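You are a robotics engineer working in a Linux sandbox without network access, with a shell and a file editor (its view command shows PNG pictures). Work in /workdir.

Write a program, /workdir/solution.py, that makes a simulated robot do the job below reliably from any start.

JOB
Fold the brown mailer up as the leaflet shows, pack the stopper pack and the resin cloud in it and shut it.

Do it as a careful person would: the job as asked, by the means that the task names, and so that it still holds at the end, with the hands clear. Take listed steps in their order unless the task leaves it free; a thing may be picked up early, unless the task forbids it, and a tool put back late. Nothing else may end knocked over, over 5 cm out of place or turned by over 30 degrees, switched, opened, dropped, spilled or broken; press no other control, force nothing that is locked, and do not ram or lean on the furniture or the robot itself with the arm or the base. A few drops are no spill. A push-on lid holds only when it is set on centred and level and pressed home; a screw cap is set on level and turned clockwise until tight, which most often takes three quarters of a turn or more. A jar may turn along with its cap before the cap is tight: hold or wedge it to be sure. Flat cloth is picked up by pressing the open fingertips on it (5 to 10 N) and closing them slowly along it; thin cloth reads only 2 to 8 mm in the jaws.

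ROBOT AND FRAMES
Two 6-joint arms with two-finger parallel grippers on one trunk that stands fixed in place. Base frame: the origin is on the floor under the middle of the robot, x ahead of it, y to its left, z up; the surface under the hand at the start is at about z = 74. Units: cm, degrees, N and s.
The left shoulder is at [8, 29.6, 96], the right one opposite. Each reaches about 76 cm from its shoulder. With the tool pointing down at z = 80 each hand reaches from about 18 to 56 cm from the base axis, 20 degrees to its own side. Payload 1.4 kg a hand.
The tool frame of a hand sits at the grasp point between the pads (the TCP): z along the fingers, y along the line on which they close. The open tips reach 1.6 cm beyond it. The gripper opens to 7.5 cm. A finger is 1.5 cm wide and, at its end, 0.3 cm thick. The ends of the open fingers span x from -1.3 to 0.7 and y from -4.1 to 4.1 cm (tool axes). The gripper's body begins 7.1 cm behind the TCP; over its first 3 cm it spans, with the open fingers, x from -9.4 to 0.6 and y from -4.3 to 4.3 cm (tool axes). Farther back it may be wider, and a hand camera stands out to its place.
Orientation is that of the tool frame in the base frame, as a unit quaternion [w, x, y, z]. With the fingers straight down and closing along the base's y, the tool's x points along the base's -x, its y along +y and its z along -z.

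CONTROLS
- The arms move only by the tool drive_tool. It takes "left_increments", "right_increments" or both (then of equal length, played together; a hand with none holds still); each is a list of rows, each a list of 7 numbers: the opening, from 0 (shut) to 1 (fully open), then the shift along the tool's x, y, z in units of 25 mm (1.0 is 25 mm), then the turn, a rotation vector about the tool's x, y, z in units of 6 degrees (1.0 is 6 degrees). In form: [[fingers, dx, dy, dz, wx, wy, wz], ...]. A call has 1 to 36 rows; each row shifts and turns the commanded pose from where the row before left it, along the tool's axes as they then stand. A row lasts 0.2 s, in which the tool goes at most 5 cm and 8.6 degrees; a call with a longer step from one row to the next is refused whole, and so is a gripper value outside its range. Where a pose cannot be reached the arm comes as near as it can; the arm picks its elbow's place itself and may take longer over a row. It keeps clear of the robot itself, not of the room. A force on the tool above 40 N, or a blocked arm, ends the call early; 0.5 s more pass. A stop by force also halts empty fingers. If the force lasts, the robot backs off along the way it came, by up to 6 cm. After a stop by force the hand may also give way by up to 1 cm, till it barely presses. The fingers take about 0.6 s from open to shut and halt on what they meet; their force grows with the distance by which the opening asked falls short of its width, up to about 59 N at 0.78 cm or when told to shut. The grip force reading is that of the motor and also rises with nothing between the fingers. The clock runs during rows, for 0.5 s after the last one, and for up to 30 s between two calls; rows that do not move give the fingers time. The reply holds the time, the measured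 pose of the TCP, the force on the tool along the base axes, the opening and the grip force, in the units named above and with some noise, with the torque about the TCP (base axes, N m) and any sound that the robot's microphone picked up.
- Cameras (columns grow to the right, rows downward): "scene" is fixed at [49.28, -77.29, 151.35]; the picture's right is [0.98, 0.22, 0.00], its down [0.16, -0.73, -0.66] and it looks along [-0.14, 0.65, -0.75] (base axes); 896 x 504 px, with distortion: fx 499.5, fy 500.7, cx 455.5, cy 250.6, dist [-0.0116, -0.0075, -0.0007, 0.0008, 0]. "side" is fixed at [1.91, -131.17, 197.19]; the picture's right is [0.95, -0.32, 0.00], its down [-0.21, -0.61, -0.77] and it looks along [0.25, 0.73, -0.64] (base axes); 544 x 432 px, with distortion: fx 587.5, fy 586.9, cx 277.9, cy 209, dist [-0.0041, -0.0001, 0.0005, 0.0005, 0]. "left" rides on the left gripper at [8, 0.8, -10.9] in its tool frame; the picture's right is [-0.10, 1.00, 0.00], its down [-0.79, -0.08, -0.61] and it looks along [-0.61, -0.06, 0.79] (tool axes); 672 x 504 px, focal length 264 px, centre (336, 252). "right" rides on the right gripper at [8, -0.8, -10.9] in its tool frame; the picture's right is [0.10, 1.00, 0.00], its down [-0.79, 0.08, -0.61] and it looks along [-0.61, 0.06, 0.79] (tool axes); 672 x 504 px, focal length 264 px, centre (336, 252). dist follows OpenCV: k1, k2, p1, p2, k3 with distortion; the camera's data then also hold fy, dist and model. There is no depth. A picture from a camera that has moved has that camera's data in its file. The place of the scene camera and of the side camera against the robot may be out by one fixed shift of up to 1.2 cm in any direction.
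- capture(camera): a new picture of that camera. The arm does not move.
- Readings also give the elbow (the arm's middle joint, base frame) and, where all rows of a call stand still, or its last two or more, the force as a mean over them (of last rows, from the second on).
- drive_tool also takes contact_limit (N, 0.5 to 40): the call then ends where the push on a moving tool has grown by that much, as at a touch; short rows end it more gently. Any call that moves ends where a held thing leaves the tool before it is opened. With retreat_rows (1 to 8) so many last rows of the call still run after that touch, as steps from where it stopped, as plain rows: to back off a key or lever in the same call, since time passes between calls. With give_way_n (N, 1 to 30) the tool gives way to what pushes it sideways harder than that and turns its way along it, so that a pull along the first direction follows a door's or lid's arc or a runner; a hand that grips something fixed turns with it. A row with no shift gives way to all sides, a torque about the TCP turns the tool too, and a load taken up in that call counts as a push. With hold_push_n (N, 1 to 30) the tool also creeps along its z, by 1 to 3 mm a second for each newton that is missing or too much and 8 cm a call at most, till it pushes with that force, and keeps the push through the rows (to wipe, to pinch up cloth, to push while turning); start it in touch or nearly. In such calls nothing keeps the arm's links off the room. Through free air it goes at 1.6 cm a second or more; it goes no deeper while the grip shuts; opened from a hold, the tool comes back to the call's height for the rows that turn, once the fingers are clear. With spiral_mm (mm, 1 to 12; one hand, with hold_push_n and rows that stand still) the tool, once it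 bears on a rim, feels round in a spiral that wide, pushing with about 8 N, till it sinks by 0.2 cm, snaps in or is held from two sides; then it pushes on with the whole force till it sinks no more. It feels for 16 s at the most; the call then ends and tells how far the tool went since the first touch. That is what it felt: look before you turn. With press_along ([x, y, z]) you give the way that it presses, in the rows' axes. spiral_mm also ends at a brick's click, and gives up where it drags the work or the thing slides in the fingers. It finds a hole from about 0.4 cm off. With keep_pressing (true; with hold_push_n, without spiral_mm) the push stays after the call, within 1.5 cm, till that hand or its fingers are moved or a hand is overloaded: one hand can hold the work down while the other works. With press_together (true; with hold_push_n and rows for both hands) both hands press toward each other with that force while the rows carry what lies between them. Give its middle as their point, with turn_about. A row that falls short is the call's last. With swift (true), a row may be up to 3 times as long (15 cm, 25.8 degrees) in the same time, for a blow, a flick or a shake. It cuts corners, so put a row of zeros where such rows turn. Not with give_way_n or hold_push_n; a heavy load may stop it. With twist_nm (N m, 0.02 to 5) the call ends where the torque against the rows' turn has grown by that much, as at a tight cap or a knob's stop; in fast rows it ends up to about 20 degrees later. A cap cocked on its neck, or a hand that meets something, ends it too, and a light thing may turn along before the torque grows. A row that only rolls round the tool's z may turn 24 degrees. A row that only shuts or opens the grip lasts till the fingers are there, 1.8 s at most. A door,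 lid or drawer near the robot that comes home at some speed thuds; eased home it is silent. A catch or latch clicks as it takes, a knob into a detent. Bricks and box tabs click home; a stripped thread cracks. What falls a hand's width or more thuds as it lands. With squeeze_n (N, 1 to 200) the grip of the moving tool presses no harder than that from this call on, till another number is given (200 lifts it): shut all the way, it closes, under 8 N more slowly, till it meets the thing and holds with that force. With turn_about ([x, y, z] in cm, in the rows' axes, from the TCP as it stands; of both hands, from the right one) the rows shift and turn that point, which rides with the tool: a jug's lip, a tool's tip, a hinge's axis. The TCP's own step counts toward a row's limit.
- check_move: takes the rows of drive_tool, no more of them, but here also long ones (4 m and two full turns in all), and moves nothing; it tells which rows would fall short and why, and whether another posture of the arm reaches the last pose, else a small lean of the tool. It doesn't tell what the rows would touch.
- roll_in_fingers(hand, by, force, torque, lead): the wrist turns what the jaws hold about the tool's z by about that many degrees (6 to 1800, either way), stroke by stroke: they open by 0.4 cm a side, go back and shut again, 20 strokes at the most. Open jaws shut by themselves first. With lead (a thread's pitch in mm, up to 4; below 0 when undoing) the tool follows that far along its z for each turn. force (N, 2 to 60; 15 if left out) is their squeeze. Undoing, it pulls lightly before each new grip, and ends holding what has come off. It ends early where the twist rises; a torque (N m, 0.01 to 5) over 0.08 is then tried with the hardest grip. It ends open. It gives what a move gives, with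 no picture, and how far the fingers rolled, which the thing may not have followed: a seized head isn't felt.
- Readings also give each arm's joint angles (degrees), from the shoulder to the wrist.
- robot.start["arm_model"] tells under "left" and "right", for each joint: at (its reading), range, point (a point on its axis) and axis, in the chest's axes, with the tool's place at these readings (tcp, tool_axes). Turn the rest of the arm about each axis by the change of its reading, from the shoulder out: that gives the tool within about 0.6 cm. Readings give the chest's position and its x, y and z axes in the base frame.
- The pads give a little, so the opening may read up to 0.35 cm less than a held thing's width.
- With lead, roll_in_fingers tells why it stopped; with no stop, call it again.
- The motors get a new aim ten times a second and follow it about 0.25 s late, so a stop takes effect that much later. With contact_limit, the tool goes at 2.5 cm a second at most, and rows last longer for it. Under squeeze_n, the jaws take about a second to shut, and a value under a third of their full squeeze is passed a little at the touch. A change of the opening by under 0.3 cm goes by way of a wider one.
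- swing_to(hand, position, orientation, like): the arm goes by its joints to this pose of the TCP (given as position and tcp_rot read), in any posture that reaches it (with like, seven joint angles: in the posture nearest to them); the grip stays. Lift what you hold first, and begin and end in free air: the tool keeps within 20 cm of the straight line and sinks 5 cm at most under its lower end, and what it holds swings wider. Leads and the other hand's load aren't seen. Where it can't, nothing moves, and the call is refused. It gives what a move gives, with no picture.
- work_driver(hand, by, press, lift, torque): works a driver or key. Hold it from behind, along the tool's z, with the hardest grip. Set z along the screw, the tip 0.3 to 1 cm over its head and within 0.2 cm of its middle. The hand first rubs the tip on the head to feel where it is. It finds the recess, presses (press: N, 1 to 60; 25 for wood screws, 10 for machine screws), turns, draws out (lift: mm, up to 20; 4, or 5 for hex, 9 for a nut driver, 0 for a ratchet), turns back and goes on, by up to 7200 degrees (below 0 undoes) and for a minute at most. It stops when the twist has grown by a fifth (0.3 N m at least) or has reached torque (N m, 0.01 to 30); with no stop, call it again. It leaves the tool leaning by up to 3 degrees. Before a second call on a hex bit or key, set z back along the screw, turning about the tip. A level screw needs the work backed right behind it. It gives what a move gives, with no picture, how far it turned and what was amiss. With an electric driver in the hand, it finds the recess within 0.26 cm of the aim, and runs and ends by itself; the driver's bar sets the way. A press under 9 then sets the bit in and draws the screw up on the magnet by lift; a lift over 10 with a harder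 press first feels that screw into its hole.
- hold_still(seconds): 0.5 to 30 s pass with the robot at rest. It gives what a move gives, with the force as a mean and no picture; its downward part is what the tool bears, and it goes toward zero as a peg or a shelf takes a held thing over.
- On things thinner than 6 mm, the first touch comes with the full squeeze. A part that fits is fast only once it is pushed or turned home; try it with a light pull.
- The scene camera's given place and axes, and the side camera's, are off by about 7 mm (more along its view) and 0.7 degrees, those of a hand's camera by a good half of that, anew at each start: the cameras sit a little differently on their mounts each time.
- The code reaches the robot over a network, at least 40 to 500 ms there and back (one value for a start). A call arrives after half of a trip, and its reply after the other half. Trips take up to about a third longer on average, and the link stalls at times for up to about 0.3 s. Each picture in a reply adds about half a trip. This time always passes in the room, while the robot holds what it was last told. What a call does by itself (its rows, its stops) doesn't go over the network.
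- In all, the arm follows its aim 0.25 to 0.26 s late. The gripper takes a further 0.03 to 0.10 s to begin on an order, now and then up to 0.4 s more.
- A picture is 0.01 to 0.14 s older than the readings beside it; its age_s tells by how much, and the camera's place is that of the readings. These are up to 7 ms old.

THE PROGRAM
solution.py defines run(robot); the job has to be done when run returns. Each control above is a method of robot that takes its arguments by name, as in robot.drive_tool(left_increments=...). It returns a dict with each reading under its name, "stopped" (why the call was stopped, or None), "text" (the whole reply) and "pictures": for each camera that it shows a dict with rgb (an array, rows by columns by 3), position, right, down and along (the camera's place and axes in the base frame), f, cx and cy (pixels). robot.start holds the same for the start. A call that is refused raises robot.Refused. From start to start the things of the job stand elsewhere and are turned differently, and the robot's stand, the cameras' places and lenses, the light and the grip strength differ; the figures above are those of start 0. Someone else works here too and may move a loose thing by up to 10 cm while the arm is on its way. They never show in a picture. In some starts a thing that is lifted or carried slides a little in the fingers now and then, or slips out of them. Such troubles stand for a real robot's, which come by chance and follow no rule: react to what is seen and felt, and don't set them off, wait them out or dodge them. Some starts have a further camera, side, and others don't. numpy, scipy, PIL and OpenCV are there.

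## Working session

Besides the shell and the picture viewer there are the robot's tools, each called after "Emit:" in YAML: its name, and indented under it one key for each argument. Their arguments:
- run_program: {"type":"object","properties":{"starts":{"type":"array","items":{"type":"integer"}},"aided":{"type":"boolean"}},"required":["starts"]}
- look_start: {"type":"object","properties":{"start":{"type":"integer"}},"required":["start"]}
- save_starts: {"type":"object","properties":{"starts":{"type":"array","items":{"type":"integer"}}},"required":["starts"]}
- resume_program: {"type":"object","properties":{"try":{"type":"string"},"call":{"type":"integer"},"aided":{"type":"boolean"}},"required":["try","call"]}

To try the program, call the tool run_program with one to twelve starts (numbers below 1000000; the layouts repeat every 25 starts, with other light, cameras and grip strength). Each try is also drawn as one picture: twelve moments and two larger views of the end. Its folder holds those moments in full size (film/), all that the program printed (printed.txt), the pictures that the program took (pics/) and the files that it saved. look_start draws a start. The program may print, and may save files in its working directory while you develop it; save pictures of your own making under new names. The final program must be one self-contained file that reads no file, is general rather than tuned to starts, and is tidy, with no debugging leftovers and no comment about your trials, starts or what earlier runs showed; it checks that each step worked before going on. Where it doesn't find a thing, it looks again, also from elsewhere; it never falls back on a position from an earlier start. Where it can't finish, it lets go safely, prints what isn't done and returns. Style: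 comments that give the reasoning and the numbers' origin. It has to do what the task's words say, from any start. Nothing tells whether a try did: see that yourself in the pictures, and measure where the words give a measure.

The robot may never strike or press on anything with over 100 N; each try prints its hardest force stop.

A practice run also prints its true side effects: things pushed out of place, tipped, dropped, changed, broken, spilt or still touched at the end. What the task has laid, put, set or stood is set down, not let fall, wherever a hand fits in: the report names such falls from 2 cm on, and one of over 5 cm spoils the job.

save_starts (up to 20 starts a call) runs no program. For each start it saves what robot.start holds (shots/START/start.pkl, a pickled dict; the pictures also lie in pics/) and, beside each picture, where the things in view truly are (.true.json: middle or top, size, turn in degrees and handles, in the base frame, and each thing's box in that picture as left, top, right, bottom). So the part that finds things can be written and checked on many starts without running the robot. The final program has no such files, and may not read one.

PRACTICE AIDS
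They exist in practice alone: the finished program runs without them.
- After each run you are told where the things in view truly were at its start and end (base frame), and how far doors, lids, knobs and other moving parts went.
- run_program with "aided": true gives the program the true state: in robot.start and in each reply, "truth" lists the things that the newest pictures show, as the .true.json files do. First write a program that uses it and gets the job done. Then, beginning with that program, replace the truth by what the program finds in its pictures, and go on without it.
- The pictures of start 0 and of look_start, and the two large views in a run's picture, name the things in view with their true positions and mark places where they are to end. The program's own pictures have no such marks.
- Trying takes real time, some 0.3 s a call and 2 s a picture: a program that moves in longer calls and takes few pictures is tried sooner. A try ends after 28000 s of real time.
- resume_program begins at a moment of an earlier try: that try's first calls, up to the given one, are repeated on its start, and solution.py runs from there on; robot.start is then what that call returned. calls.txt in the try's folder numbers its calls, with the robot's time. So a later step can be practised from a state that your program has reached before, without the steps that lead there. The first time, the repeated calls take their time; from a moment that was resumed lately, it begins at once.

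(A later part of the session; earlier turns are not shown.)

```bash
cd /workdir && cat src/b_cam.py src/c_model.py src/e_state.py exp/dbg.py exp/e1.py
```

```text
class Picture:
    """A picture with its camera: T is the camera's pose (x right, y down, z along)."""

    def __init__(self, data):
        self.rgb = np.ascontiguousarray(data["rgb"], np.uint8)
        self.h, self.w = self.rgb.shape[:2]
        u, _, vt = np.linalg.svd(np.array([data["right"], data["down"], data["along"]], float).T)
        self.T = pose(data["position"], u @ vt)
        self.f = vec(data["f"], data.get("fy", data["f"]))
        self.c = vec(data["cx"], data["cy"])
        self.dist = np.array(data.get("dist", np.zeros(5)), float)

    def pixels(self, P):
        """Pixels of points given in the camera's frame."""
        z = np.maximum(P[..., 2], 0.5)
        x, y = np.clip(P[..., 0] / z, -20, 20), np.clip(P[..., 1] / z, -20, 20)
        if self.dist.any():
            k1, k2, p1, p2, k3 = self.dist
            r2 = np.minimum(x * x + y * y, 2.0)
            k = 1 + r2 * (k1 + r2 * (k2 + r2 * k3))
            x, y = (x * k + 2 * p1 * x * y + p2 * (r2 + 2 * x * x),
                    y * k + p1 * (r2 + 2 * y * y) + 2 * p2 * x * y)
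        return np.stack([x, y], -1) * self.f + self.c - 0.5

    def project(self, P, T=None):
        return self.pixels(apply(inv(self.T if T is None else T), P))


BOARD = 0.3


def build_panels():
    """The blank lying flat: u to its right, v toward the lid, origin under the floor's middle.

    name -> (parent, point on the crease, way the panel sticks out, outline, free edges)."""
    def mirrored(half):
        return half + [(-u, v) for u, v in half[::-1]]

    def both_ends(half):
        return half + [(u, -v) for u, v in half[::-1]]

    notch = [(1.05 * cosd(a), -11.4 + 1.05 * sind(a)) for a in (0, 36, 72)]
    corner = [(5.2 + 2 * cosd(a), 25.0 + 2 * sind(a)) for a in (0, 30, 60, 90)]
    panels = {
        "floor": (None, (0, 0), (0, 1), mirrored([(8.84, -5.15), (8.84, 5.15)]), []),
        "front": ("floor", (0, -5.15), (0, -1), mirrored([(8.6, -5.15), (8.6, -11.4)] + notch), range(1, 8)),
        "back": ("floor", (0, 5.15), (0, 1), mirrored([(8.6, 5.15), (8.6, 11.45)]), []),
        "lid": ("back", (0, 11.45), (0, 1), mirrored([(7.7, 11.45), (7.7, 21.43)]), []),
        "tuck": ("lid", (0, 21.43), (0, 1), mirrored([(7.2, 21.43)] + corner), range(9)),
    }
    ear = [(8.5, 5.32), (12.7, 5.32), (13.0, 5.7), (13.0, 9.8), (10.6, 11.0), (8.5, 11.12)]
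    wing = [(7.7, 11.6), (8.6, 11.7), (10.0, 12.4), (11.5, 13.8), (12.9, 15.9), (12.9, 18.8), (7.7, 20.9)]
    for side, s in (("L", -1), ("R", 1)):
        for name, parent, outline, free in (
                ("front_ear", "front", [(u, -v) for u, v in ear], range(5)),
                ("back_ear", "back", ear, range(5)),
                ("wing", "lid", wing, range(6)),
                ("outer", "floor", both_ends([(8.84, 5.15), (15.14, 5.15)]), (0, 2)),
                ("top", "outer" + side, both_ends([(15.14, 4.8), (15.81, 4.8)]), (0, 2)),
                ("inner", "top" + side, both_ends([(15.81, 4.77), (21.9, 4.5)]), range(3))):
            panels[name + side] = (parent, (s * outline[0][0], 0), (s, 0), [(s * u, v) for u, v in outline], free)
    return {name: (parent, vec(*at, BOARD / 2), vec(*out, 0), np.array(outline, float), list(free))
            for name, (parent, at, out, outline, free) in panels.items()}


PANELS = build_panels()
CREASES = list(PANELS)[1:]


def panel_poses(angles):
    """For each panel the motion from its flat place to its folded one (box frame)."""
    poses = {}
    for name, (parent, at, out, _, _) in PANELS.items():
        if parent is None:
            poses[name] = np.eye(4)
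        else:
            R = rot((out[1], -out[0], 0), angles.get(name, 0.0))
            poses[name] = poses[parent] @ pose(at - R @ at, R)
    return poses


def edge_samples(name, spacing=0.45):
    """Points along a panel's outline, their outward normals, and whether they are on a cut edge."""
    outline, free = PANELS[name][3:]
    following = np.roll(outline, -1, 0)
    turn = np.sign(np.sum(outline[:, 0] * following[:, 1] - outline[:, 1] * following[:, 0]))
    pts, normals, cut = [], [], []
    for i, (a, b) in enumerate(zip(outline, following)):
        n = int(np.linalg.norm(b - a) / spacing)
        d = unit(b - a)
        for k in range(n):
            pts.append((*(a + (b - a) * (k + 0.5) / n), BOARD / 2))
            normals.append((turn * d[1], -turn * d[0], 0))
            cut.append(i in free)
    return np.array(pts), np.array(normals), np.array(cut)


EDGES = {name: edge_samples(name) for name in PANELS}


def block(xs, ys, zs):
    return np.array([(x, y, z) for x in xs for y in ys for z in zs], float)


# A finger's cross sections from the tip back (tool z, least x, greatest x, thickness).
FINGER = [(1.6, -0.5, 0.5, 0.3), (-1.0, -2.9, 0.6, 0.85), (-3.0, -5.1, 0.7, 1.9),
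          (-4.3, -9.3, 0.7, 2.9), (-6.5, -9.3, 0.7, 2.9)]


def gripper_pieces(gap):
    """Convex pieces of the gripper in the tool frame."""
    pieces = [block((-9.4, 0.7), (-4.5, 4.5), (-8.3, -5.4)), block((-7.4, -1.4), (-3, 3), (-19.5, -8.3))]
    for s in (-1, 1):
        rings = [block((x0, x1), (s * gap / 2, s * (gap / 2 + t)), (z,)) for z, x0, x1, t in FINGER]
        pieces += [np.vstack(pair) for pair in zip(rings, rings[1:])]
    return pieces


def arm_capsules(hand, T):
    """The arm's links, wrist motors and camera as (end, end, radius) in the base frame."""
    _, P, A = arm_chain(hand, joints_for(hand, T)[0])
    lift = np.cross(unit(P[3] - P[2]), A[2])
    return [(P[1], P[2], 4.0), (P[2], P[2] + 5.5 * lift, 4.5), (P[2] + 5.5 * lift, P[3], 3.8),
            (P[3], P[4] + 6 * A[4], 3.8), (P[4] + 3 * A[4], P[4] + 7 * A[4], 3.6),
            (*apply(T, [(-4.4, 0, -9), (-4.4, 0, -17)]), 3.3),
            (*apply(T, [(-1.5, 0, -11.8), (8, 0, -11.8)]), 0.8),
            (*apply(T, [(8.4, -0.8, -11.8), (8.4, 0.8, -11.8)]), 1.8)]


def segment_gaps(A, B):
    """Least distances between two lists of capsules, as a table."""
    s = np.linspace(0, 1, 9)[:, None, None]
    a0, a1, ra = (np.array(c) for c in zip(*A))
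    b0, b1, rb = (np.array(c) for c in zip(*B))
    p = (a0 + s * (a1 - a0))[:, :, None] - b0
    d = b1 - b0
    t = np.clip((p * d).sum(-1) / (d * d).sum(-1), 0, 1)
    return np.linalg.norm(p - t[..., None] * d, axis=-1).min(0) - ra[:, None] - rb


def hand_capsules(T):
    palm = [(*apply(T, [(x, -3, -6.5), (x, 3, -6.5)]), 2.0) for x in (-7.6, -4.4, -1.2)]
    return palm + [(*apply(T, [(0, 0, 1.0), (x, 0, -4.5)]), 0.7) for x in (0, -6.5)]


def self_clearance(poses):
    """How near the arms come to each other and to the plate that carries them."""
    bodies = [arm_capsules(hand, T) + hand_capsules(T) for hand, T in poses.items()]
    plate = min(np.hypot(max(p[0] - 16.0, 0), max(p[2] - 89.3, 82.0 - p[2], 0)) - r
                for body in bodies for a, b, r in body[2:] for p in (a, (a + b) / 2, b))
    return min(plate, segment_gaps(*bodies).min()) if len(bodies) == 2 else plate


TABLE_Z = 74.0
# Spread of an arm's errors: joint zeros (degrees), then the hand's and the base's seat (cm, degrees).
ARM_SPREAD = vec(*[1.3] * 6, 0.15, 0.15, 0.15, 0.5, 0.5, 0.5, 0.25, 0.25, 0.4, 0.4, 0.4, 0.3)
ARM_PLAY = vec(0.12, 0.12, 0.1, 0.3, 0.3, 0.3)  # what is left from pose to pose (backlash)
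FIXED_CAMERA_SPREAD = vec(1.2, 1.2, 1.2, 0.8, 0.8, 0.8)


class Estimate:
    """One Kalman filter over the arms' and cameras' errors and the mailer's pose and creases."""

    def __init__(self):
        spreads = {"left": ARM_SPREAD, "right": ARM_SPREAD, "scene": FIXED_CAMERA_SPREAD,
                   "side": FIXED_CAMERA_SPREAD, "play": ARM_PLAY, "box": vec(2, 2, 0.01, 0.02, 0.02, 4)}
        spreads.update({name: vec(0.1) for name in CREASES})
        self.at, n = {}, 0
        for name, spread in spreads.items():
            self.at[name] = slice(n, n + len(spread))
            n += len(spread)
        self.x = np.zeros(n)
        self.P = np.diag(np.concatenate(list(spreads.values())) ** 2)
        self.mount = dict(CAMERA_MOUNT)

    def assume(self, name, value, spread):
        """Forget what was known of one part and start it afresh."""
        s = self.at[name]
        self.x[s] = value
        self.P[s, :] = self.P[:, s] = 0
        self.P[s, s] = np.diag(np.atleast_1d(spread) ** 2.0)

    def assume_box(self, T, cm, deg):
        self.assume("box", (T[0, 3], T[1, 3], 0, 0, 0, atan2d(T[1, 0], T[0, 0])), (cm, cm, 0.01, 0.02, 0.02, deg))

    def box(self, x=None):
        b = (self.x if x is None else x)[self.at["box"]]
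        return pose(b[:3] + TABLE_Z * UP, rz(b[5]) @ from_rotvec((b[3], b[4], 0)))

    def angles(self):
        return {name: self.x[self.at[name]][0] for name in CREASES}

    def spread(self, name):
        return np.sqrt(np.diag(self.P)[self.at[name]])

    @staticmethod
    def error_model(hand, T):
        """How each of an arm's errors moves the tool at a read pose."""
        _, points, axes = arm_chain(hand, joints_for(hand, T)[0])
        p, R, O = T[:3, 3], T[:3, :3], np.zeros((3, 3))
        joints = np.hstack([np.radians(np.cross(axes, p - points)), axes]).T
        lever = np.radians(np.cross(np.eye(3), p - ARM_BASE[hand])).T
        return np.hstack([joints, np.block([[R, O], [O, R]]), np.block([[np.eye(3), lever], [O, np.eye(3)]])])

    def true_pose(self, hand, read):
        return nudged(read, self.error_model(hand, read) @ self.x[self.at[hand]])

    def read_pose(self, hand, true):
        """The reading at which the tool truly stands at a pose."""
        read = true
        for _ in range(2):
            read = nudged(true, -self.error_model(hand, read) @ self.x[self.at[hand]])
        return read

    def see(self, name, view, read, least=0.55, tries=None, skip=()):
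        """Learn from a view; read is the tool's reading or the fixed camera's given pose.

        tries lists other first guesses ({crease or "box": value}); the best fit is taken.
        Returns per panel the edge points matched and expected, or None if too few match."""
        self.assume("play", 0, ARM_PLAY)
        model = self.error_model(name, read) if name in HANDS else None

        def camera(x):
            if model is None:
                return inv(self.box(x)) @ nudged(read, x[self.at[name]])
            return inv(self.box(x)) @ nudged(read, model @ x[self.at[name]] + x[self.at["play"]]) @ self.mount[name]

        n = len(self.x)
        now = camera(self.x)
        G = np.zeros((6 + len(CREASES), n))
        G[6:, n - len(CREASES):] = np.eye(len(CREASES))
        for part in (name, "play", "box"):
            for i in range(n)[self.at[part]]:
                G[:6, i] = pose_change(now, camera(self.x + 1e-3 * np.eye(n)[i])) / 1e-3
        S = G @ self.P @ G.T + 1e-8 * np.eye(len(G))
        # Search as far along the edges' normals as the present doubt about the pose calls for.
        doubt = np.sqrt(np.diag(S))
        far = view.pic.f[0] * (doubt[:3].max() / np.linalg.norm(now[:3, 3]) + np.radians(doubt[3:6].max()))
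        far = max(far, view.pic.f[0] * np.radians(doubt[6:].max()) * 8 / np.linalg.norm(now[:3, 3]))
        reaches = [r for r in (40, 25, 14) if r < 2.5 * far and (model is not None or r < 20)] + [8, 5, 4, 4]
        best = None
        for guess in tries or [{}]:
            x = self.x.copy()
            for part, value in guess.items():
                x[self.at[part]] = value
            start = np.concatenate([pose_change(now, camera(x)), (x - self.x)[-len(CREASES):]])
            fit = fit_edges(view, now, self.angles(), S, reaches, start, skip)
            matched, expected = sum(fit[2].values()), sum(fit[3].values())
            merit = matched - 0.5 * expected - 0.5 * fit[0] @ np.linalg.solve(S, fit[0])
            if best is None or merit > best[0]:
                best = (merit, matched, expected, fit)
        _, matched, expected, (y, after, *counts) = best
        trace_fit(self, name, view, now, y, matched, expected)  # DEBUG
        if matched < max(25, least * expected):
            return None
        K = self.P @ G.T @ np.linalg.inv(S)
        step = K @ y
        # A second pass makes up for the curvature of large corrections.
        step = step + K[:, :6] @ (y[:6] - pose_change(now, camera(self.x + step)))
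        self.x = self.x + step
        self.P = self.P - K @ (S - after) @ K.T
        self.P = (self.P + self.P.T) / 2
        return counts
# ---- development only
import builtins, pickle, time, copy, os
np.set_printoptions(precision=2,suppress=True,linewidth=200)
class G: dry=False; strict=True; n=0; T={}; seen=set(); log=None; verbose=True; rig=None; pt={}; touch={}
def log(*a):
    if G.log is None: G.log=open('log.txt','w')
    builtins.print(*a,file=G.log,flush=True)
NAMES={'front wall':'front','back wall':'back','lid':'lid','tuck flap':'tuck'}
for _s,_S in (('left','L'),('right','R')):
    for _a,_b in (('front ear','front_ear'),('back ear','back_ear'),('lid wing','wing'),('outer wall','outer'),('wall top','top'),('inner wall','inner')): NAMES[_s+' '+_a]=_b+_S
def _upd(r):
    G.seen=set()
    for t in r.get('truth',[]):
        n=t['name'].replace('brown mailer ',''); n=NAMES.get(n,n); G.T[n]=t; G.seen.add(n)
class Spy:
    def __init__(s,robot): s._r=robot; s.start=robot.start; s.Refused=robot.Refused; _upd(robot.start)
    def __getattr__(s,name):
        def f(**k):
            r=getattr(s._r,name)(**k); G.n+=1; _upd(r)
            if name=='capture': cv2.imwrite(f"p{G.n:03d}_{k['camera']}.jpg",r['pictures'][k['camera']]['rgb'][:,:,::-1])
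            return r
        return f
def true_box():
    m=G.T['brown mailer']; return pose([*m['centre'][:2],74],rz(m['yaw']))
def tell(label='',force=0):
    if G.dry and G.verbose and not force: return
    if 'brown mailer' not in G.T: return log('   ',label)
    m=G.T['brown mailer']
    log('    TRUE',label,m['centre'],m['yaw'],m.get('tilt'),' '.join(f"{n}{'=' if n in G.seen else '?'}{t['now']:.0f}" for n,t in sorted(G.T.items()) if 'now' in t and abs(t['now'])>2.9))
def trace_fit(est,name,view,now,y,m,e):
    cam=nudged(now,y); ang={n:a+d for (n,a),d in zip(est.angles().items(),y[6:])}
    im=np.ascontiguousarray(view.pic.rgb[:,:,::-1])
    for uv in view.visible_edges(cam,ang)[2]: cv2.circle(im,tuple((uv*16).astype(int).tolist()),10,(0,255,0),-1,cv2.LINE_AA,4)
    cv2.imwrite(f'f{G.n:03d}_{name}.jpg',im)
    if G.verbose or m<.7*e: log(G.n,'fit',name,int(m),int(e),y[:6],' '.join(f'{n}={a:.0f}' for n,a in sorted(ang.items()) if abs(a)>.9))
def trace_plan(rig,rows):
    for h,r in rows.items():
        q,m=min((joints_for(h,T) for T,_ in r),key=lambda a:a[1])
        if m<0: log('!! unreachable',G.n+1,h,round(m,1),q.round())
    n=len(r); c=min(self_clearance({h:rows[h][i][0] if h in rows else rig.command[h] for h in HANDS}) for i in sorted({*range(0,n,3),n-1}))
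    if c<1.5: log('!! close',G.n+1,round(c,1))
def trace_move(rig,rows):
    B=rig.est.box()
    with open('moves.pkl','ab') as f: pickle.dump((G.n,dict(rig.command),{k:v for k,v in rig.reply.items() if k not in('pictures','truth')}),f)
    if G.verbose:
        for h in rows:
            pt=G.pt.get(h,TIP); a=apply(inv(B)@rig.where(h),pt)
            log(G.n,h[0],a,'e',a-apply(inv(B)@rig.aim(h),pt),'F',np.round(rig.force(h)@B[:3,:3]).astype(int),'g',rig.reply[h+'_finger_gap'])
        if G.dry: tell(' '.join(f'{k}={v:.0f}' for k,v in G.touch.items()),1)
    for l in rig.reply['text'].split('\n'):
        if not l.startswith(('clock','left_','right_','chest','left joints','right joints','stops so','hardest press')): log(G.n,'  >>',l[:250])
    if G.strict and (rig.reply['stopped'] or 'out of reach' in rig.reply['text']): raise SystemExit
def checkpoint(obj,name):
    """save state so that resume_program can go on from this call"""
    rig=getattr(obj,'rig',obj); r=rig.robot; rig.robot=None
    d=dict(rig.__dict__); d['est']=dict(rig.est.__dict__); d.pop('reply'); rig.robot=r
    o={k:v for k,v in obj.__dict__.items() if k not in('rig','est')} if obj is not rig else {}
    pickle.dump((d,o,G.n,G.T),open(f'ck_{name}.pkl','wb')); log('CHECKPOINT',name,'call',G.n,'clock',rig.reply['clock'])
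def restore(obj,blob):
    if blob is None: return getattr(obj,'rig',obj).look('scene')
    rig=getattr(obj,'rig',obj); d,o,G.n,T=pickle.loads(blob); d.pop('robot'); rig.est.__dict__.update(d.pop('est')); rig.__dict__.update(d); obj.__dict__.update(o); G.T={**T,**G.T}
DOWN=np.diag([-1.,1,-1])
PARK={'left':pose([24,27,97],ry(-10)@DOWN),'right':pose([24,-30,97],ry(-10)@DOWN)}
def quick_calib(rig,n=5):
    """aided: calibrate on the flat blank"""
    v=G.verbose; G.verbose=False
    rig.est.assume_box(true_box(),1,2); rig.move(PARK,4,8); rig.look('scene'); rig.look('side')
    B=rig.est.box()
    for h in HANDS:
        s=-1 if h=='left' else 1
        for p,t,y,r in (((6,0,14),25,0,0),((10,-6,8),10,15,70),((4,6,8),35,-20,-60),((14,0,8),15,-10,-30),((0,0,7),40,10,30))[:n]:
            p=apply(B,(s*p[0],p[1],p[2])); d=p-ARM_BASE[h]
            rig.move({h:tip_at(p,rz(atan2d(d[1],d[0]))@ry(-t)@rx(s*y)@rz(s*r)@DOWN)},4,8); rig.look(h)
        rig.move({h:PARK[h]},4,8)
    G.verbose=v; log('box',rig.est.x[rig.est.at['box']],[len(s) for s in rig.shifts.values()]); tell()
def run(robot):
    rig=Rig(Spy(robot)); j=Folder(rig); restore(j,BLOB)
    rig.move({'right':pose(3*UP)@rig.where('right')})
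    j.roll_wall('right'); checkpoint(j,'s')
```

```bash
cd /workdir && cat src/d_fit.py; cat mk last lg dry; ls runs | tail -5; ls start0/pics; ls shots | head -30
```

```text
# Where a hand's camera sits on the tool, from the task's figures (mean of the given camera data).
CAMERA_MOUNT = {"left": pose((8.0, 0.78, -10.93), from_rotvec((-28.41, -31.38, 91.76))),
                "right": pose((8.0, -0.78, -10.93), from_rotvec((-30.57, -27.71, 81.14)))}
TIP_MARK = vec(0.42, 0.2, 1.56)  # the corner of a fingertip that ends its outline in the picture


def log_colours(rgb, blur=0.8):
    return np.log(cv2.GaussianBlur(rgb.astype(np.float32), (0, 0), blur) + 8.0)


def sample(image, uv):
    uv = np.asarray(uv, np.float32)
    flat = uv.reshape(-1, 1, 2) if uv.ndim == 2 else uv
    out = cv2.remap(image, flat, None, cv2.INTER_LINEAR, borderMode=cv2.BORDER_REPLICATE)
    return out[:, 0] if uv.ndim == 2 else out


def fingertip_pixel(pic, guess):
    """End of the dark finger that enters the window round the guess from below, or None."""
    zoom, half = 4, 30
    x0, y0 = np.round(guess).astype(int) - half
    grey = pic.rgb[y0:y0 + 2 * half, x0:x0 + 2 * half, 0].astype(np.float32)
    grey = cv2.resize(cv2.GaussianBlur(grey, (0, 0), 0.5), None, fx=zoom, fy=zoom, interpolation=cv2.INTER_CUBIC)
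    light, dark = np.percentile(grey, 60), np.percentile(grey, 2)
    found = None
    for _ in range(2):
        mask = cv2.morphologyEx((grey < 0.55 * light + 0.45 * dark).astype(np.uint8), cv2.MORPH_OPEN,
                                cv2.getStructuringElement(cv2.MORPH_ELLIPSE, (13, 13)))
        labels = cv2.connectedComponents(mask)[1]
        bottom = labels[-1][labels[-1] > 0]
        if not len(bottom):
            return None
        ys, xs = np.nonzero(labels == np.bincount(bottom).argmax())
        top = ys.min()
        end = ys < top + 3 * zoom
        width = np.count_nonzero(ys == top + 8 * zoom) / zoom
        if top < 6 * zoom or not 7 < width < 16:
            return None
        x = int(xs[end].mean())
        around = grey[top - 5 * zoom:top - 2 * zoom, max(x - 6 * zoom, 0):x + 6 * zoom]
        light, dark = np.median(around), np.median(grey[ys, xs][ys < top + 12 * zoom])
        if light < 1.4 * dark or around.min() < 0.75 * light:
            return None
        found = vec(x0 + (xs[end].mean() + 0.5) / zoom - 0.5, y0 + top / zoom - 0.5)
    return found


def mount_shift(pic, hand, gap):
    """How far the camera sits off its nominal place, from where it sees both open fingertips."""
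    marks = np.array([TIP_MARK * (1, s, 1) + (0, s * gap / 2, 0) for s in (-1, 1)])
    seen = [fingertip_pixel(pic, uv) for uv in pic.project(marks, CAMERA_MOUNT[hand])]
    if any(uv is None for uv in seen):
        return None

    def error(shift):
        return (pic.project(marks, pose(shift) @ CAMERA_MOUNT[hand]) - seen).ravel()

    fit = least_squares(error, np.zeros(3))
    return fit.x if np.abs(fit.fun).max() < 2.0 and np.linalg.norm(fit.x) < 1.8 else None


def inside(outline, pts):
    """Which points lie in a polygon."""
    a, b = outline[:, None], np.roll(outline, -1, 0)[:, None]
    x, y = pts[:, 0], pts[:, 1]
    spans = (a[..., 1] > y) != (b[..., 1] > y)
    cross = a[..., 0] + (y - a[..., 1]) * (b[..., 0] - a[..., 0]) / (b[..., 1] - a[..., 1] + 1e-12)
    return (spans & (x < cross)).sum(0) % 2 == 1


def hidden_by_panels(pts, owners, eye, poses):
    """Which points (box frame) lie behind another panel as seen from the eye."""
    hidden = np.zeros(len(pts), bool)
    for k, name in enumerate(PANELS):
        back = inv(poses[name])
        p, e = apply(back, pts), apply(back, eye)
        hp, he = p[:, 2] - BOARD / 2, e[2] - BOARD / 2
        test = (hp * he < 0) & (np.abs(hp) > 0.2) & (owners != k)
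        if test.any():
            hit = p[test] + (e - p[test]) * (hp[test] / (hp[test] - he))[:, None]
            hidden[test] |= inside(PANELS[name][3], hit)
    return hidden


class View:
    """A picture made ready for fitting the mailer's edges; pieces are convex things that hide it."""

    def __init__(self, pic, pieces=()):
        self.pic = pic
        logs = log_colours(pic.rgb)
        # Brightness, and brownness weighted up since shadows leave it alone.
        self.features = np.dstack([logs.mean(2), 1.5 * (2 * logs[..., 0] - logs[..., 1] - logs[..., 2])])
        self.brown = 0.7
        self.blocked = np.zeros((pic.h, pic.w), np.uint8)
        for piece, margin in pieces:
            P = apply(inv(pic.T), piece)
            if P[:, 2].max() > 1.0:
                hull = cv2.convexHull(pic.pixels(P).astype(np.int32))
                cv2.fillConvexPoly(self.blocked, hull, 1)
                width = 2 * margin * pic.f[0] / max(P[:, 2].mean(), 5.0)
                cv2.polylines(self.blocked, [hull], True, 1, int(width) + 4)

    def shows(self, uv):
        ok = (uv > 4).all(1) & (uv < (self.pic.w - 5, self.pic.h - 5)).all(1)
        at = uv[ok].astype(int)
        ok[ok] = self.blocked[at[:, 1], at[:, 0]] == 0
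        return ok

    def visible_edges(self, camera, angles, skip=()):
        """Edge points of the faces turned to the camera (its pose in the box frame)."""
        poses, eye = panel_poses(angles), camera[:3, 3]
        parts = []
        for k, name in enumerate(PANELS):
            if name in skip:
                continue
            pts, normals, cut = EDGES[name]
            to_eye = apply(inv(poses[name]), eye) - pts
            facing = to_eye[:, 2] / np.linalg.norm(to_eye, axis=1)
            use = cut & (np.abs(facing) > 0.15)
            local = (pts + np.sign(facing)[:, None] * UP * BOARD / 2)[use]
            parts.append((np.full(len(local), k), local, apply(poses[name], local),
                          apply(poses[name], local + 0.1 * normals[use]),
                          apply(poses[name], local + 0.1 * np.cross(UP, normals[use]))))
        owner, local, P, beyond, along = (np.concatenate(a) for a in zip(*parts))
        uv = self.pic.project(P, camera)
        tangent = self.pic.project(along, camera) - uv
        normal = tangent[:, ::-1] * (1, -1) / (np.linalg.norm(tangent, axis=1, keepdims=True) + 1e-9)
        normal *= np.sign(np.sum(normal * (self.pic.project(beyond, camera) - uv), 1))[:, None]
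        ok = self.shows(uv) & (apply(inv(camera), P)[:, 2] > 2.0) & ~hidden_by_panels(P, owner, eye, poses)
        return owner[ok], local[ok], uv[ok], normal[ok]

    def edge_scores(self, uv, normal, reach):
        """Along each normal: how much each place looks like the end of an even cardboard face."""
        steps = np.arange(-reach - 7, reach + 8)
        at = uv[:, None] + steps[:, None] * normal[:, None]
        f = sample(self.features, at)
        n = len(steps)

        def shifted(k):
            return f[:, 7 + k:n - 7 + k]

        step = np.linalg.norm(shifted(1) - shifted(-1) + 0.5 * (shifted(2) - shifted(-2)), axis=2)
        rough = np.linalg.norm(shifted(-6) - shifted(-3), axis=2)
        darker = np.maximum(shifted(-4)[..., 0] - shifted(-1)[..., 0], 0) * (shifted(1)[..., 0] > shifted(-1)[..., 0])
        brown = np.clip((shifted(-3)[..., 1] + shifted(-4)[..., 1]) / 2 / self.brown * 4 - 2.2, 0.02, 1)
        free = sample(self.blocked, at)[:, 7:n - 7] == 0
        return step / (step + 0.25) * np.exp(-(rough / 0.3) ** 2 - (darker / 0.1) ** 2) * brown * free


def nudged(T, x):
    """A pose shifted by x[:3] and turned about its own origin by x[3:6], along the outer axes."""
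    return pose(T[:3, 3] + x[:3], from_rotvec(x[3:6]) @ T[:3, :3])


def pose_change(A, B):
    return np.concatenate([B[:3, 3] - A[:3, 3], rotvec(B[:3, :3] @ A[:3, :3].T)])


def fit_edges(view, camera, angles, prior, reaches, start=None, skip=()):
    """Fit a change x (camera pose in the box frame, then crease angles) to the edges in a view.

    Returns x, its covariance, and for each panel how many edge points matched and were expected."""
    def place(x):
        return nudged(camera, x), {name: angles[name] + d for name, d in zip(CREASES, x[6:])}

    x = np.zeros(len(prior)) if start is None else start.copy()
    info = firm = np.linalg.inv(prior)
    matched, expected = np.zeros(len(PANELS)), np.zeros(len(PANELS))
    for reach in reaches:
        owner, local, uv, normal = view.visible_edges(*place(x), skip)
        if not len(owner):
            break
        scores = view.edge_scores(uv, normal, reach)
        # The three best peaks on each normal stay candidates, placed to a fraction of a pixel.
        before, mid, after = scores[:, :-2], scores[:, 1:-1], scores[:, 2:]
        peaks = np.where((mid >= before) & (mid > after) & (mid > 0.15), mid, 0)
        fine = np.clip((after - before) / (2 * (2 * mid - before - after) + 1e-9), -0.5, 0.5)
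        best = np.argsort(-peaks, 1)[:, :3]
        peaks = np.take_along_axis(peaks, best, 1)
        spots = np.take_along_axis(np.arange(1 - reach, reach) + fine, best, 1)

        def offsets(x):
            moved, folded = place(x)
            poses = np.array(list(panel_poses(folded).values()))
            P = np.einsum("nij,nj->ni", poses[owner, :3, :3], local) + poses[owner, :3, 3]
            return np.sum((view.pic.project(P, moved) - uv) * normal, 1)

        J = np.array([offsets(x + 0.01 * e) / 0.01 for e in np.eye(len(x))]).T
        dx = np.zeros(len(x))
        for scale in np.maximum(reach * vec(0.8, 0.6, 0.45, 0.3, 0.22, 0.15), 1.0):
            w = peaks ** 2 * np.exp(-0.5 * ((spots - (J @ dx)[:, None]) / scale) ** 2)
            total = w.sum(1)
            target = (w * spots).sum(1) / (total + 1e-12)
            # Neighbouring points share their errors, so each counts a sixth.
            weight = total / (total + 0.03) / scale ** 2 / 6
            info = J.T @ (J * weight[:, None]) + firm
            dx = np.linalg.solve(info, J.T @ (weight * target) - firm @ x)
        x = x + dx
        hit = ((np.abs(spots - (J @ dx)[:, None]) < 1.8) & (peaks > 0.2)).any(1)
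        matched, expected = np.bincount(owner, hit, len(PANELS)), np.bincount(owner, None, len(PANELS))
    return x, np.linalg.inv(info), dict(zip(PANELS, matched)), dict(zip(PANELS, expected))
#!/bin/bash
# mk exp.py [checkpoint.pkl]
cd /workdir; cat src/*.py exp/dbg.py > solution.py
if [ -n "$2" ]; then python3 -c "print('BLOB='+repr(open('$2','rb').read()))" >> solution.py; else echo BLOB=None >> solution.py; fi
cat $1 >> solution.py; python3 -m py_compile solution.py
#!/bin/bash
ls -d /workdir/runs/* | tail -${1:-1} | head -1
#!/bin/bash
# compact log of the last run
sed -e 's/\[ */[/g; s/  */ /g; s/_ear/E/g; s/\(fit [a-z]* [0-9]* [0-9]*\) \[[^]]*\]/\1/' ${1:-$(./last)}/log.txt | tr '\n' '~' | sed 's/~ TRUE/ |/g' | tr '~' '\n' | cut -c1-230
#!/usr/bin/env python3
# kinematic dry run of solution.py: prints reach / clearance warnings only
import os,sys,pickle,numpy as np
os.chdir('/workdir/v'); ns={}; exec(compile(open('/workdir/solution.py').read(),'solution.py','exec'),ns); globals().update(ns)
class Fake:
    Refused=RuntimeError
    def __init__(s):
        d=pickle.loads(BLOB)[0]; s.T=dict(d['command']); s.g=dict(d['gap']); s.t=0; s.start=s.reply()
    def reply(s):
        r={'stopped':None,'text':'clock','clock':s.t}
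        for h in HANDS:
            x,y,z,w=Rotation.from_matrix(s.T[h][:3,:3]).as_quat()
            r.update({h+'_position':s.T[h][:3,3].copy(),h+'_tcp_rot':[w,x,y,z],h+'_force':[0,0,0],h+'_wrist_torque':[0,0,0],h+'_finger_gap':s.g[h],h+'_grip_force':0})
        return r
    def drive_tool(s,**k):
        for h in HANDS:
            for row in k.get(h+'_increments',[]):
                row=np.array(row); s.g[h]=row[0]*7.5; s.T[h]=s.T[h]@pose(row[1:4]*2.5,from_rotvec(row[4:]*6))
        s.t+=.5+.2*max(len(k.get(h+'_increments',[])) for h in HANDS)
        return s.reply()
    def hold_still(s,seconds): return s.reply()
    def swing_to(s,hand,position,orientation):
        s.T[hand]=tool_pose({hand+'_position':position,hand+'_tcp_rot':orientation},hand); return s.reply()
Rig.look=lambda *a,**k:True; Rig.picture=lambda *a,**k:None
ns['log']=lambda *a: print(*a) if (str(a[0]).startswith('!!') or len(sys.argv)>1) else None
G.dry=True
f=Fake(); run(f); print('dry ok',round(f.t),'s',G.n,'calls')
034_start15
035_start15
036_start15
037_start15
038_start15
000_left.json
000_left.png
000_right.json
000_right.png
000_scene.json
000_scene.png
000_side.json
000_side.png
0
1
10
11
12
13
14
15
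16
17
18
19
2
20
21
22
23
24
25
26
27
28
29
3
4
5
6
7
8
9
```

```bash
cd /workdir && ./lg runs/038_start15; ls runs/038_start15 runs/038_start15/film; cat dev.py; cat sim | head -150
```

```text
208 r [8.4 0.85 11.84] e [-0.09 0.2 -0.21] F [3 -1 -2] g 3.02
209 r [16.11 0.75 4.69] e [-0.05 0.13 0.16] F [-1 0 4] g 7.5
210 l [-6.12 -5.05 4.61] e [-0.23 0.1 0.03] F [0 4 3] g 0.25
211 r [13.55 0.83 1.47] e [0.42 0.2 -0.07] F [4 -2 2] g 7.5 | [43.7, 5.9, 74.8] -105.0 4 back=69 backER=67 front=90 frontER=74 outerR=10 topR=90 wingR=30
213 r [13.78 0.6 1.58] e [1.07 0. -0.8 ] F [1 2 -8] g 7.5
213 l [-5.46 -5.1 4.34] e [0.04 0.05 0.04] F [-4 1 2] g 0.25
214 r [9.63 0.76 5.77] e [0.88 0.3 -0.81] F [3 1 -5] g 7.5 | [43.6, 5.7, 74.3] -106.0 1 back=68 backER=70 front=88 frontER=85 outerR=50 topR=90 wingR=30
216 r [7.18 0.7 6.66] e [0.64 0.35 -0.47] F [5 -3 1] g 7.5 | [43.6, 5.9, 74.2] -105.0 0 back=68 backER=87 front=89 frontER=89 outerR=84 topR=84 wingR=30
218 r [7.05 0.72 5.06] e [0.24 0.32 0.16] F [6 -3 4] g 5.23 | [43.6, 5.9, 74.2] -105.0 0 back=68 backER=102 front=90 frontER=90 innerR=12 outerR=90 topR=80 wingR=30
220 r [7.55 0.85 3.85] e [0.16 0.43 0.36] F [8 -3 5] g 3.72 | [43.6, 5.9, 74.2] -105.0 0 back=67 backER=94 front=90 frontER=90 innerR=60 outerR=90 topR=73 wingR=30
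222 r [8.63 0.93 3.27] e [0.27 0.51 0.84] F [3 -2 13] g 1.78 | [43.6, 6.0, 74.2] -105.0 0 back=67 backER=91 front=90 frontER=89 innerR=96 outerR=90 topR=69 wingR=30
224 r [8.6 1.05 3.03] e [0.24 0.62 0.78] F [-2 0 11] g 1.07 | [43.6, 6.0, 74.2] -105.0 0 back=67 backER=90 front=90 frontER=90 innerR=109 outerR=90 topR=67 wingR=30
226 r [8.68 1.09 3. ] e [0.32 0.66 0.75] F [6 -5 11] g 0.9 | [43.6, 6.0, 74.2] -105.0 0 back=67 backER=90 front=90 frontER=90 innerR=114 outerR=90 topR=66 wingR=30
228 r [8.54 0.71 9.45] e [0.15 0.3 -0.18] F [-2 1 -3] g 3.0 | [43.4, 5.6, 74.2] -105.0 0 back?67 backER=88 front=89 frontER=89 innerR=58 outerR=86 topR=70 wingR=30
CHECKPOINT s call 230 clock 353.6
runs/038_start15:
calls.txt
ck_s.pkl
film
film.png
log.txt
moves.pkl
p212_right.jpg
p215_right.jpg
p217_right.jpg
p219_right.jpg
p221_right.jpg
p223_right.jpg
p225_right.jpg
p227_right.jpg
p229_scene.jpg
p230_right.jpg
pics
printed.txt
solution.py

runs/038_start15/film:
00_270s.png
01_284s.png
02_284s.png
03_299s.png
04_317s.png
05_317s.png
06_335s.png
07_335s.png
08_354s.png
09_354s.png
10_354s.png
11_354s.png
import glob,pickle,sys,json,time
for f in sorted(glob.glob('/workdir/src/*.py')): exec(compile(open(f).read(),f,'exec'))
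np.set_printoptions(precision=2,suppress=True,linewidth=200)
def load(f): return pickle.load(open(f,'rb'))
def draw(view,cam,angles,label='',scale=1):
    im=(255*(view.pic.rgb[:,:,::-1]/255)**.8).astype(np.uint8)
    im=cv2.resize(im,None,fx=scale,fy=scale,interpolation=cv2.INTER_CUBIC)
    for uv in view.visible_edges(cam,angles)[2]: cv2.circle(im,tuple((((uv+.5)*scale-.5)*16).astype(int).tolist()),14,(0,255,0),-1,cv2.LINE_AA,4)
    cv2.putText(im,label,(5,18),0,.55,(0,255,255)); return im
def grid(ims,cols,w=None,f='v/a.jpg'):
    if w: ims=[cv2.resize(i,(w,i.shape[0]*w//i.shape[1]),interpolation=cv2.INTER_AREA) for i in ims]
    h=max(i.shape[0] for i in ims); ims=[np.pad(i,((0,h-i.shape[0]),(0,0),(0,0))) for i in ims]
    ims+= [ims[0]*0]*(-len(ims)%cols)
    cv2.imwrite(f,np.vstack([np.hstack(ims[i:i+cols]) for i in range(0,len(ims),cols)]))
def moves(run):
    out=[]
    with open(run+'/moves.pkl','rb') as f:
        while True:
            try: out.append(pickle.load(f))
            except EOFError: return out
def lowest(h,T,gap=1):
    return min(min(min(a[2],b[2])-r for a,b,r in arm_capsules(h,T)),min(apply(T,P[P[:,2]<0])[:,2].min() for P in gripper_pieces(gap)))-74
def chk(h,T,gap=1):
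    q,m=joints_for(h,T); return f"{m:4.0f}/{self_clearance({h:T}):3.0f}/{lowest(h,T,gap):4.1f}"
MU=np.diag([-1.,1,1,1]); MY=np.diag([1.,-1,1,1])
def sd(h,T): return T if h=='right' else MU@T@MY
PL=[(40,0,-90),(44,0,-90),(48,0,-90),(44,7,-90),(46,14,-90),(44,16,-75),(42,20,-65),(44,0,-80),(44,0,-100)]
def table(label,Ts,gap=1,places=None):
    "Ts: right-hand poses in box frame; prints room/plate clearance per placement for both hands"
    s=''
    for h in HANDS:
        s+=' '+h[0]+':'
        lo=99
        for x,y,a in places or PL:
            B=pose((x,y,74),rz(a)); W=[B@sd(h,T) for T in Ts]
            s+=f" {min(joints_for(h,T)[1] for T in W):3.0f}/{min(9,min(self_clearance({h:T}) for T in W)):<2.0f}"; lo=min(lo,min(lowest(h,T,gap) for T in W))
    print(f'{label:14s}',s,f'low {lo:.1f}')
def fmap(jobs,yaws,xs=(38,42,46,50),ys=(-6,0,6,12,18)):
    "jobs: [(hand,[T..])]; prints least joint room (plate clearance x5) per placement"
    print('      '+' | '.join(f'yaw {a}'.ljust(4*len(ys)) for a in yaws)); print('  y   '+' | '.join(''.join(f'{y:4d}' for y in ys) for a in yaws))
    for x in xs:
        print(f'x {x}  '+' | '.join(''.join(f"{min(min(joints_for(h,W)[1],5*self_clearance({h:W})) for h,Ts in jobs for W in [pose((x,y,74),rz(a))@sd(h,T) for T in Ts]):4.0f}" for y in ys) for a in yaws))
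#!/usr/bin/env python3
# my own rough physics model with the robot's API: ./sim [k=v ...]; runs solution.py; frames -> v/frames.pkl
import os,sys,pickle,numpy as np,mujoco,time
os.chdir('/workdir/v'); ns={}; exec(compile(open('/workdir/solution.py').read(),'solution.py','exec'),ns); globals().update(ns)
O=dict(x=44,y=0,yaw=-90,seed=0,err=0.0,v=1,mu=1.0,k=1.0,cc=.45,load='',save='',ang='',lim=178)
for a in sys.argv[1:]:
    k,v=a.split('=',1); O[k]=v if isinstance(O.get(k),str) else float(v)
rng=np.random.default_rng(int(O['seed']))
f=lambda a:' '.join(f'{x:.6g}' for x in np.ravel(a)); m_=lambda a:f(np.array(a)/100)
assets=[]
def mesh(name,P,extra=''):
    assets.append(f'<mesh name="{name}" vertex="{m_(P)}"/>'); return f'<geom name="{name}" type="mesh" mesh="{name}" {extra}/>'
LEN=dict(front=17.2,back=17.2,lid=15.4,tuck=14.4,front_ear=5.8,back_ear=5.8,wing=9.3,outer=10.3,top=9.6,inner=9.5)
def panel(n):
    par,at,out,ol,_=PANELS[n]; ol=ol.copy()
    if 'ear' in n: ol[:2,1]*=5.55/5.32
    P=np.array([(*p,z) for p in ol for z in (0,BOARD)]); s=f'<body name="{n}">'
    if par is None: s+='<freejoint name="box"/>'
    else:
        k=.0128*LEN[n.rstrip('LR')]*O['k']
        s+=f'<joint name="{n}" pos="{m_(at)}" axis="{out[1]} {-out[0]} 0" stiffness="{k}" damping="{k*.04}" frictionloss="{k*.04}" solreffriction=".004 1" solimpfriction=".999 .9999 .001" armature="1e-5" range="-60 {O["lim"]}" solreflimit=".004 1"/>'
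    s+=mesh(n,P,f'density="160" friction="{O["cc"]}"')
    return s+''.join(panel(c) for c in PANELS if PANELS[c][0]==n)+'</body>'
KP=JOINT_STIFFNESS; FR=[.5,1,.9,.2,.12,.08]
def arm(h):
    pos=[ARM_BASE[h],(2,0,0),(0,0,26.4),(24.5,0,6),(7.4,0,0),(0,0,0)]; ax=['0 0 1','0 1 0','0 1 0','0 1 0','0 0 1','1 0 0']; s=''; H=h[0].upper()
    for i in range(6): s+=f'<body pos="{m_(pos[i])}" gravcomp="1"><inertial pos="0 0 0" mass=".5" diaginertia="1e-3 1e-3 1e-3"/><joint name="{h}{i}" axis="{ax[i]}" stiffness="{KP[i]}" damping="{KP[i]*.1}" frictionloss="{FR[i]}" solreffriction=".004 1" solimpfriction=".999 .9999 .001" armature=".005"/>'+{2:f'<geom name="{H}arm" type="capsule" fromto="0 0 .055 .245 0 .06" size=".038" contype="2" conaffinity="1"/>',3:f'<geom name="{H}w4" type="capsule" fromto="0 0 0 .074 0 .06" size=".038" contype="2" conaffinity="1"/><geom name="{H}w5" type="capsule" fromto=".074 0 .03 .074 0 .07" size=".036" contype="2" conaffinity="1"/>'}.get(i,'')
    c='contype="2" conaffinity="1" density="500"'
    s+=f'<body name="{h}" gravcomp="1" pos="{m_(-TOOL_AT_ZERO@WRIST_IN_TOOL)}" xyaxes="{f(TOOL_AT_ZERO.T[:2])}">'
    G_=gripper_pieces(0); s+=mesh(H+'palm',block((-9.4,.6),(-4.3,4.3),(-10,-7.1)),c)+mesh(H+'motor',G_[1],c)+mesh(H+'cam',block((6.8,10),(-2.2,2.2),(-13.4,-10.2)),c)+mesh(H+'rod',block((-1.5,7),(-.8,.8),(-12.6,-11)),c)
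    for k,sg in enumerate((-1,1)):
        s+=f'<body gravcomp="1"><joint name="{h}f{k}" type="slide" axis="0 {sg} 0" damping="60" armature=".5" range="0 .0375" solreflimit=".004 1"/>'+''.join(mesh(f'{H}f{"-+"[k]}{j}',G_[2+4*k+j],c+f' priority="1" friction="{O["mu"]}" solref=".006 1"') for j in range(4))+'</body>'
    return s+'</body>'*7
ITEMS={'pack':(4,2.25,1),'cloud':(4.1,2.4,.9)}
body=panel('floor')+arm('left')+arm('right')+''.join(f'<body name="{n}" pos="{m_((40,-40+80*i,74+s[2]))}"><freejoint name="{n}"/>'+mesh(n,block(*[(-a,a) for a in s]),'mass=".04" friction=".4"')+'</body>' for i,(n,s) in enumerate(ITEMS.items()))
xml=f'''<mujoco><option timestep=".002" integrator="implicitfast" cone="elliptic" impratio="30" noslip_iterations="5"><flag multiccd="enable"/></option><default><geom solref=".004 1" solimp=".99 .999 .0005"/></default><asset>{"".join(assets)}</asset>
<worldbody><geom name="table" type="plane" size="2 2 1" pos="0 0 .74" friction=".4" priority="0"/>{body}</worldbody>
<equality>{"".join(f'<joint joint1="{h}f0" joint2="{h}f1" solref=".004 1"/>' for h in HANDS)}</equality>
<actuator>{"".join(f'<position name="{h}" joint="{h}f0" kp="30000" forcerange="-118 118"/>' for h in HANDS)}</actuator></mujoco>'''
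M=mujoco.MjModel.from_xml_string(xml); M.opt.noslip_iterations=int(O.get('ns',0)); M.opt.impratio=O.get('ir',100); M.dof_armature[:3]=O.get('arm',.1); M.dof_armature[3:6]=O.get('arm',.1)*.01; M.geom_solref[:,0]=O.get('sr',.006); D=mujoco.MjData(M)
adr=lambda n:M.joint(n).qposadr[0]
CA=np.array([adr(n) for n in CREASES]); QA={h:np.array([adr(f'{h}{i}') for i in range(6)]) for h in HANDS}
def bodyT(n): b=D.body(n); return pose(b.xpos*100,b.xmat.reshape(3,3))
class Fake:
    Refused=RuntimeError
    def __init__(s):
        s.T=dict(PARK); s.g={h:7.5 for h in HANDS}; s.go=dict(s.g); s.rest=np.zeros(len(CA)); s.lock=np.zeros(len(CA),bool); s.off={h:np.zeros(6) for h in HANDS}
        D.qpos[:7]=(O['x']/100,O['y']/100,.74,cosd(O['yaw']/2),0,0,sind(O['yaw']/2)); s.frames=[]; s.touch={}; s.peak=np.zeros(len(CA)); s.sq={h:59 for h in HANDS}
        for h in HANDS: D.qpos[QA[h]]=np.radians(joints_for(h,s.T[h])[0]); D.qpos[[adr(h+'f0'),adr(h+'f1')]]=.0375
        for a in filter(None,O['ang'].split(',')):
            n,v=a.split(':')
            for i,c in enumerate(CREASES):
                if n in (c,c.rstrip('LR')): s.rest[i]=float(v); D.qpos[CA[i]]=np.radians(float(v))
        ns['BLOB']=None
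        if O['load']: d,D.qpos[:],ns['BLOB']=pickle.load(open(f'st_{O["load"]}.pkl','rb')); s.__dict__.update(d)
        s.frames=[]; s.q={h:np.radians(joints_for(h,s.T[h])[0]) for h in HANDS}; s.text=[]
        s.go_row({},.2); s.start=s.reply()
    def wrench(s,h):
        F=np.zeros(3); b=np.zeros(6); H=h[0].upper(); tot={}
        for i in range(D.ncon):
            c=D.contact[i]; n1,n2=M.geom(c.geom1).name,M.geom(c.geom2).name
            if H in (n1[0],n2[0]):
                mujoco.mj_contactForce(M,D,i,b); F+=b[:3]@c.frame.reshape(3,3)*(1 if n2[0]==H else -1)
                k=n1+':'+n2 if n1[0]==H else n2+':'+n1
                tot[k]=tot.get(k,0)+b[0]
        for k,x in tot.items():
            if x>.05: s.touch[k]=max(s.touch.get(k,0),x)
        return F
    def go_row(s,new,dur):
        q0=dict(s.q)
        for h,T in new.items():
            s.off[h]=s.off[h]*.98+np.linalg.norm(T[:3,3]-s.T[h][:3,3])**.5*.15*rng.normal(size=6)*O['err']*vec(1,1,.7,2,2,2)
            s.T[h]=T; s.q[h]=np.radians(np.clip(joints_for(h,nudged(T,s.off[h]))[0],JOINT_LOW-2,JOINT_HIGH+2))
        n=int(dur/.02+.5)
        for k in range(n):
            for h in HANDS:
                M.qpos_spring[QA[h]]=q0[h]+(s.q[h]-q0[h])*(k+1)/n
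                s.go[h]+=np.clip(s.g[h]-s.go[h],-.25,.25); D.actuator(h).ctrl=(s.go[h] if s.go[h]>.01 else -.6)/200; M.actuator(h).forcerange[0]=-2*min(s.sq[h],25)
            a=np.degrees(D.qpos[CA]); r=s.rest
            up=a>r+10; r[:]=np.where(up,np.maximum(r,.55*(a-10)),r); r+=np.where(up,np.maximum(.65*(a-10)-r,0),0)*.02/8
            r[:]=np.minimum(r,a+O.get('rev',14)); r[s.lock]=90; M.qpos_spring[CA]=np.radians(r)
            for S,sg in (('L',-1),('R',1)):
                i=[CREASES.index(c+S) for c in ('outer','top','inner')]
                if not s.lock[i[0]] and a[i].sum()>262 and abs(a[i[0]]-90)<6: s.lock[i]=True; M.jnt_stiffness[[M.joint(CREASES[j]).id for j in i]]*=8; s.text.append('sound: click')
            mujoco.mj_step(M,D,10)
            if k%3==0:
                for h in HANDS:
                    if np.linalg.norm(s.wrench(h))>42: s.text.append('OVERLOAD '+h)
        s.frames.append((G.n+1,D.geom_xpos.copy()*100,D.geom_xmat.copy()))
    def reply(s):
        r={'stopped':None,'text':'\n'.join(['clock']+sorted(set(s.text))),'clock':round(D.time,1)}; s.text=[]
        for h in HANDS:
            T=nudged(bodyT(h),-s.off[h]); x,y,z,w=Rotation.from_matrix(T[:3,:3]).as_quat()
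            r.update({h+'_position':T[:3,3],h+'_tcp_rot':[w,x,y,z],h+'_force':s.wrench(h),h+'_wrist_torque':[0,0,0],h+'_finger_gap':round(D.qpos[adr(h+'f0')]*200,2),h+'_grip_force':round(-D.actuator(h).force[0]/2,1)})
        B=bodyT('floor'); c=apply(B,(0,0,.15))
        r['truth']=[dict(name='brown mailer',centre=c.round(1).tolist(),yaw=round(atan2d(B[1,0],B[0,0])),tilt=round(np.degrees(np.arccos(min(B[2,2],1)))))]+[dict(name=n,now=a) for n,a in zip(CREASES,np.degrees(D.qpos[CA]))]
        r['truth']+=[dict(name=k,centre=bodyT(n)[:3,3],yaw=atan2d(*bodyT(n)[1::-1,0])) for k,n in (('stopper pack','pack'),('resin cloud','cloud'))]
        G.touch=s.touch; return r
    def drive_tool(s,**k):
        hs=[h for h in HANDS if h+'_increments' in k]; s.touch={}
        for h in hs: s.sq[h]=min(k.get('squeeze_n',s.sq[h]),59)
        for rows in zip(*[k[h+'_increments'] for h in hs]):
            new={}; dur=.2
            for h,row in zip(hs,np.array(rows)):
                if not row[1:].round(6).any(): dur=max(dur,abs(s.go[h]-row[0]*7.5)/12)
                s.g[h]=row[0]*7.5; new[h]=s.T[h]@pose(row[1:4]*2.5,from_rotvec(row[4:]*6))
                assert np.linalg.norm(row[1:4])<=2 and np.linalg.norm(row[4:])*6<=8.6
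            s.go_row(new,dur)
        s.go_row({},.6); return s.reply()
    def hold_still(s,seconds): s.touch={}; s.go_row({},seconds); return s.reply()
    def swing_to(s,hand,position,orientation):
        s.go_row({hand:tool_pose({hand+'_position':position,hand+'_tcp_rot':orientation},hand)},2); s.go_row({},.5); return s.reply()
def look(rig,camera,**k):
    B=bodyT('floor'); rig.est.assume_box(B,.05,.2)
    for n,a in zip(CREASES,np.degrees(D.qpos[CA])): rig.est.assume(n,a+rng.normal()*O['err']*8,1)
    return True
Rig.look=look; Rig.picture=lambda *a,**k:None
ns['log']=print; G.dry=True; G.verbose=O['v']>0; G.O=O
_ck=checkpoint
def ck(obj,name):
    if O['err']==0:
        _ck(obj,name); pickle.dump(({k:v for k,v in R.__dict__.items() if k!='frames'},D.qpos.copy(),open(f'ck_{name}.pkl','rb').read()),open(f'st_{name}.pkl','wb'))
ns['checkpoint']=ck
R=Fake()
for i in np.nonzero(R.lock)[0]: M.jnt_stiffness[M.joint(CREASES[i]).id]=1
t=time.time()
try: run(R)
finally:
    geo=[(i,M.geom(i).name,M.mesh_vert[M.mesh_vertadr[k]:][:M.mesh_vertnum[k]]*100) for i,k in enumerate(M.geom_dataid) if k>=0]
    pickle.dump((geo,R.frames,O),open('frames.pkl','wb')); print('sim',round(D.time),'s in',round(time.time()-t))
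```

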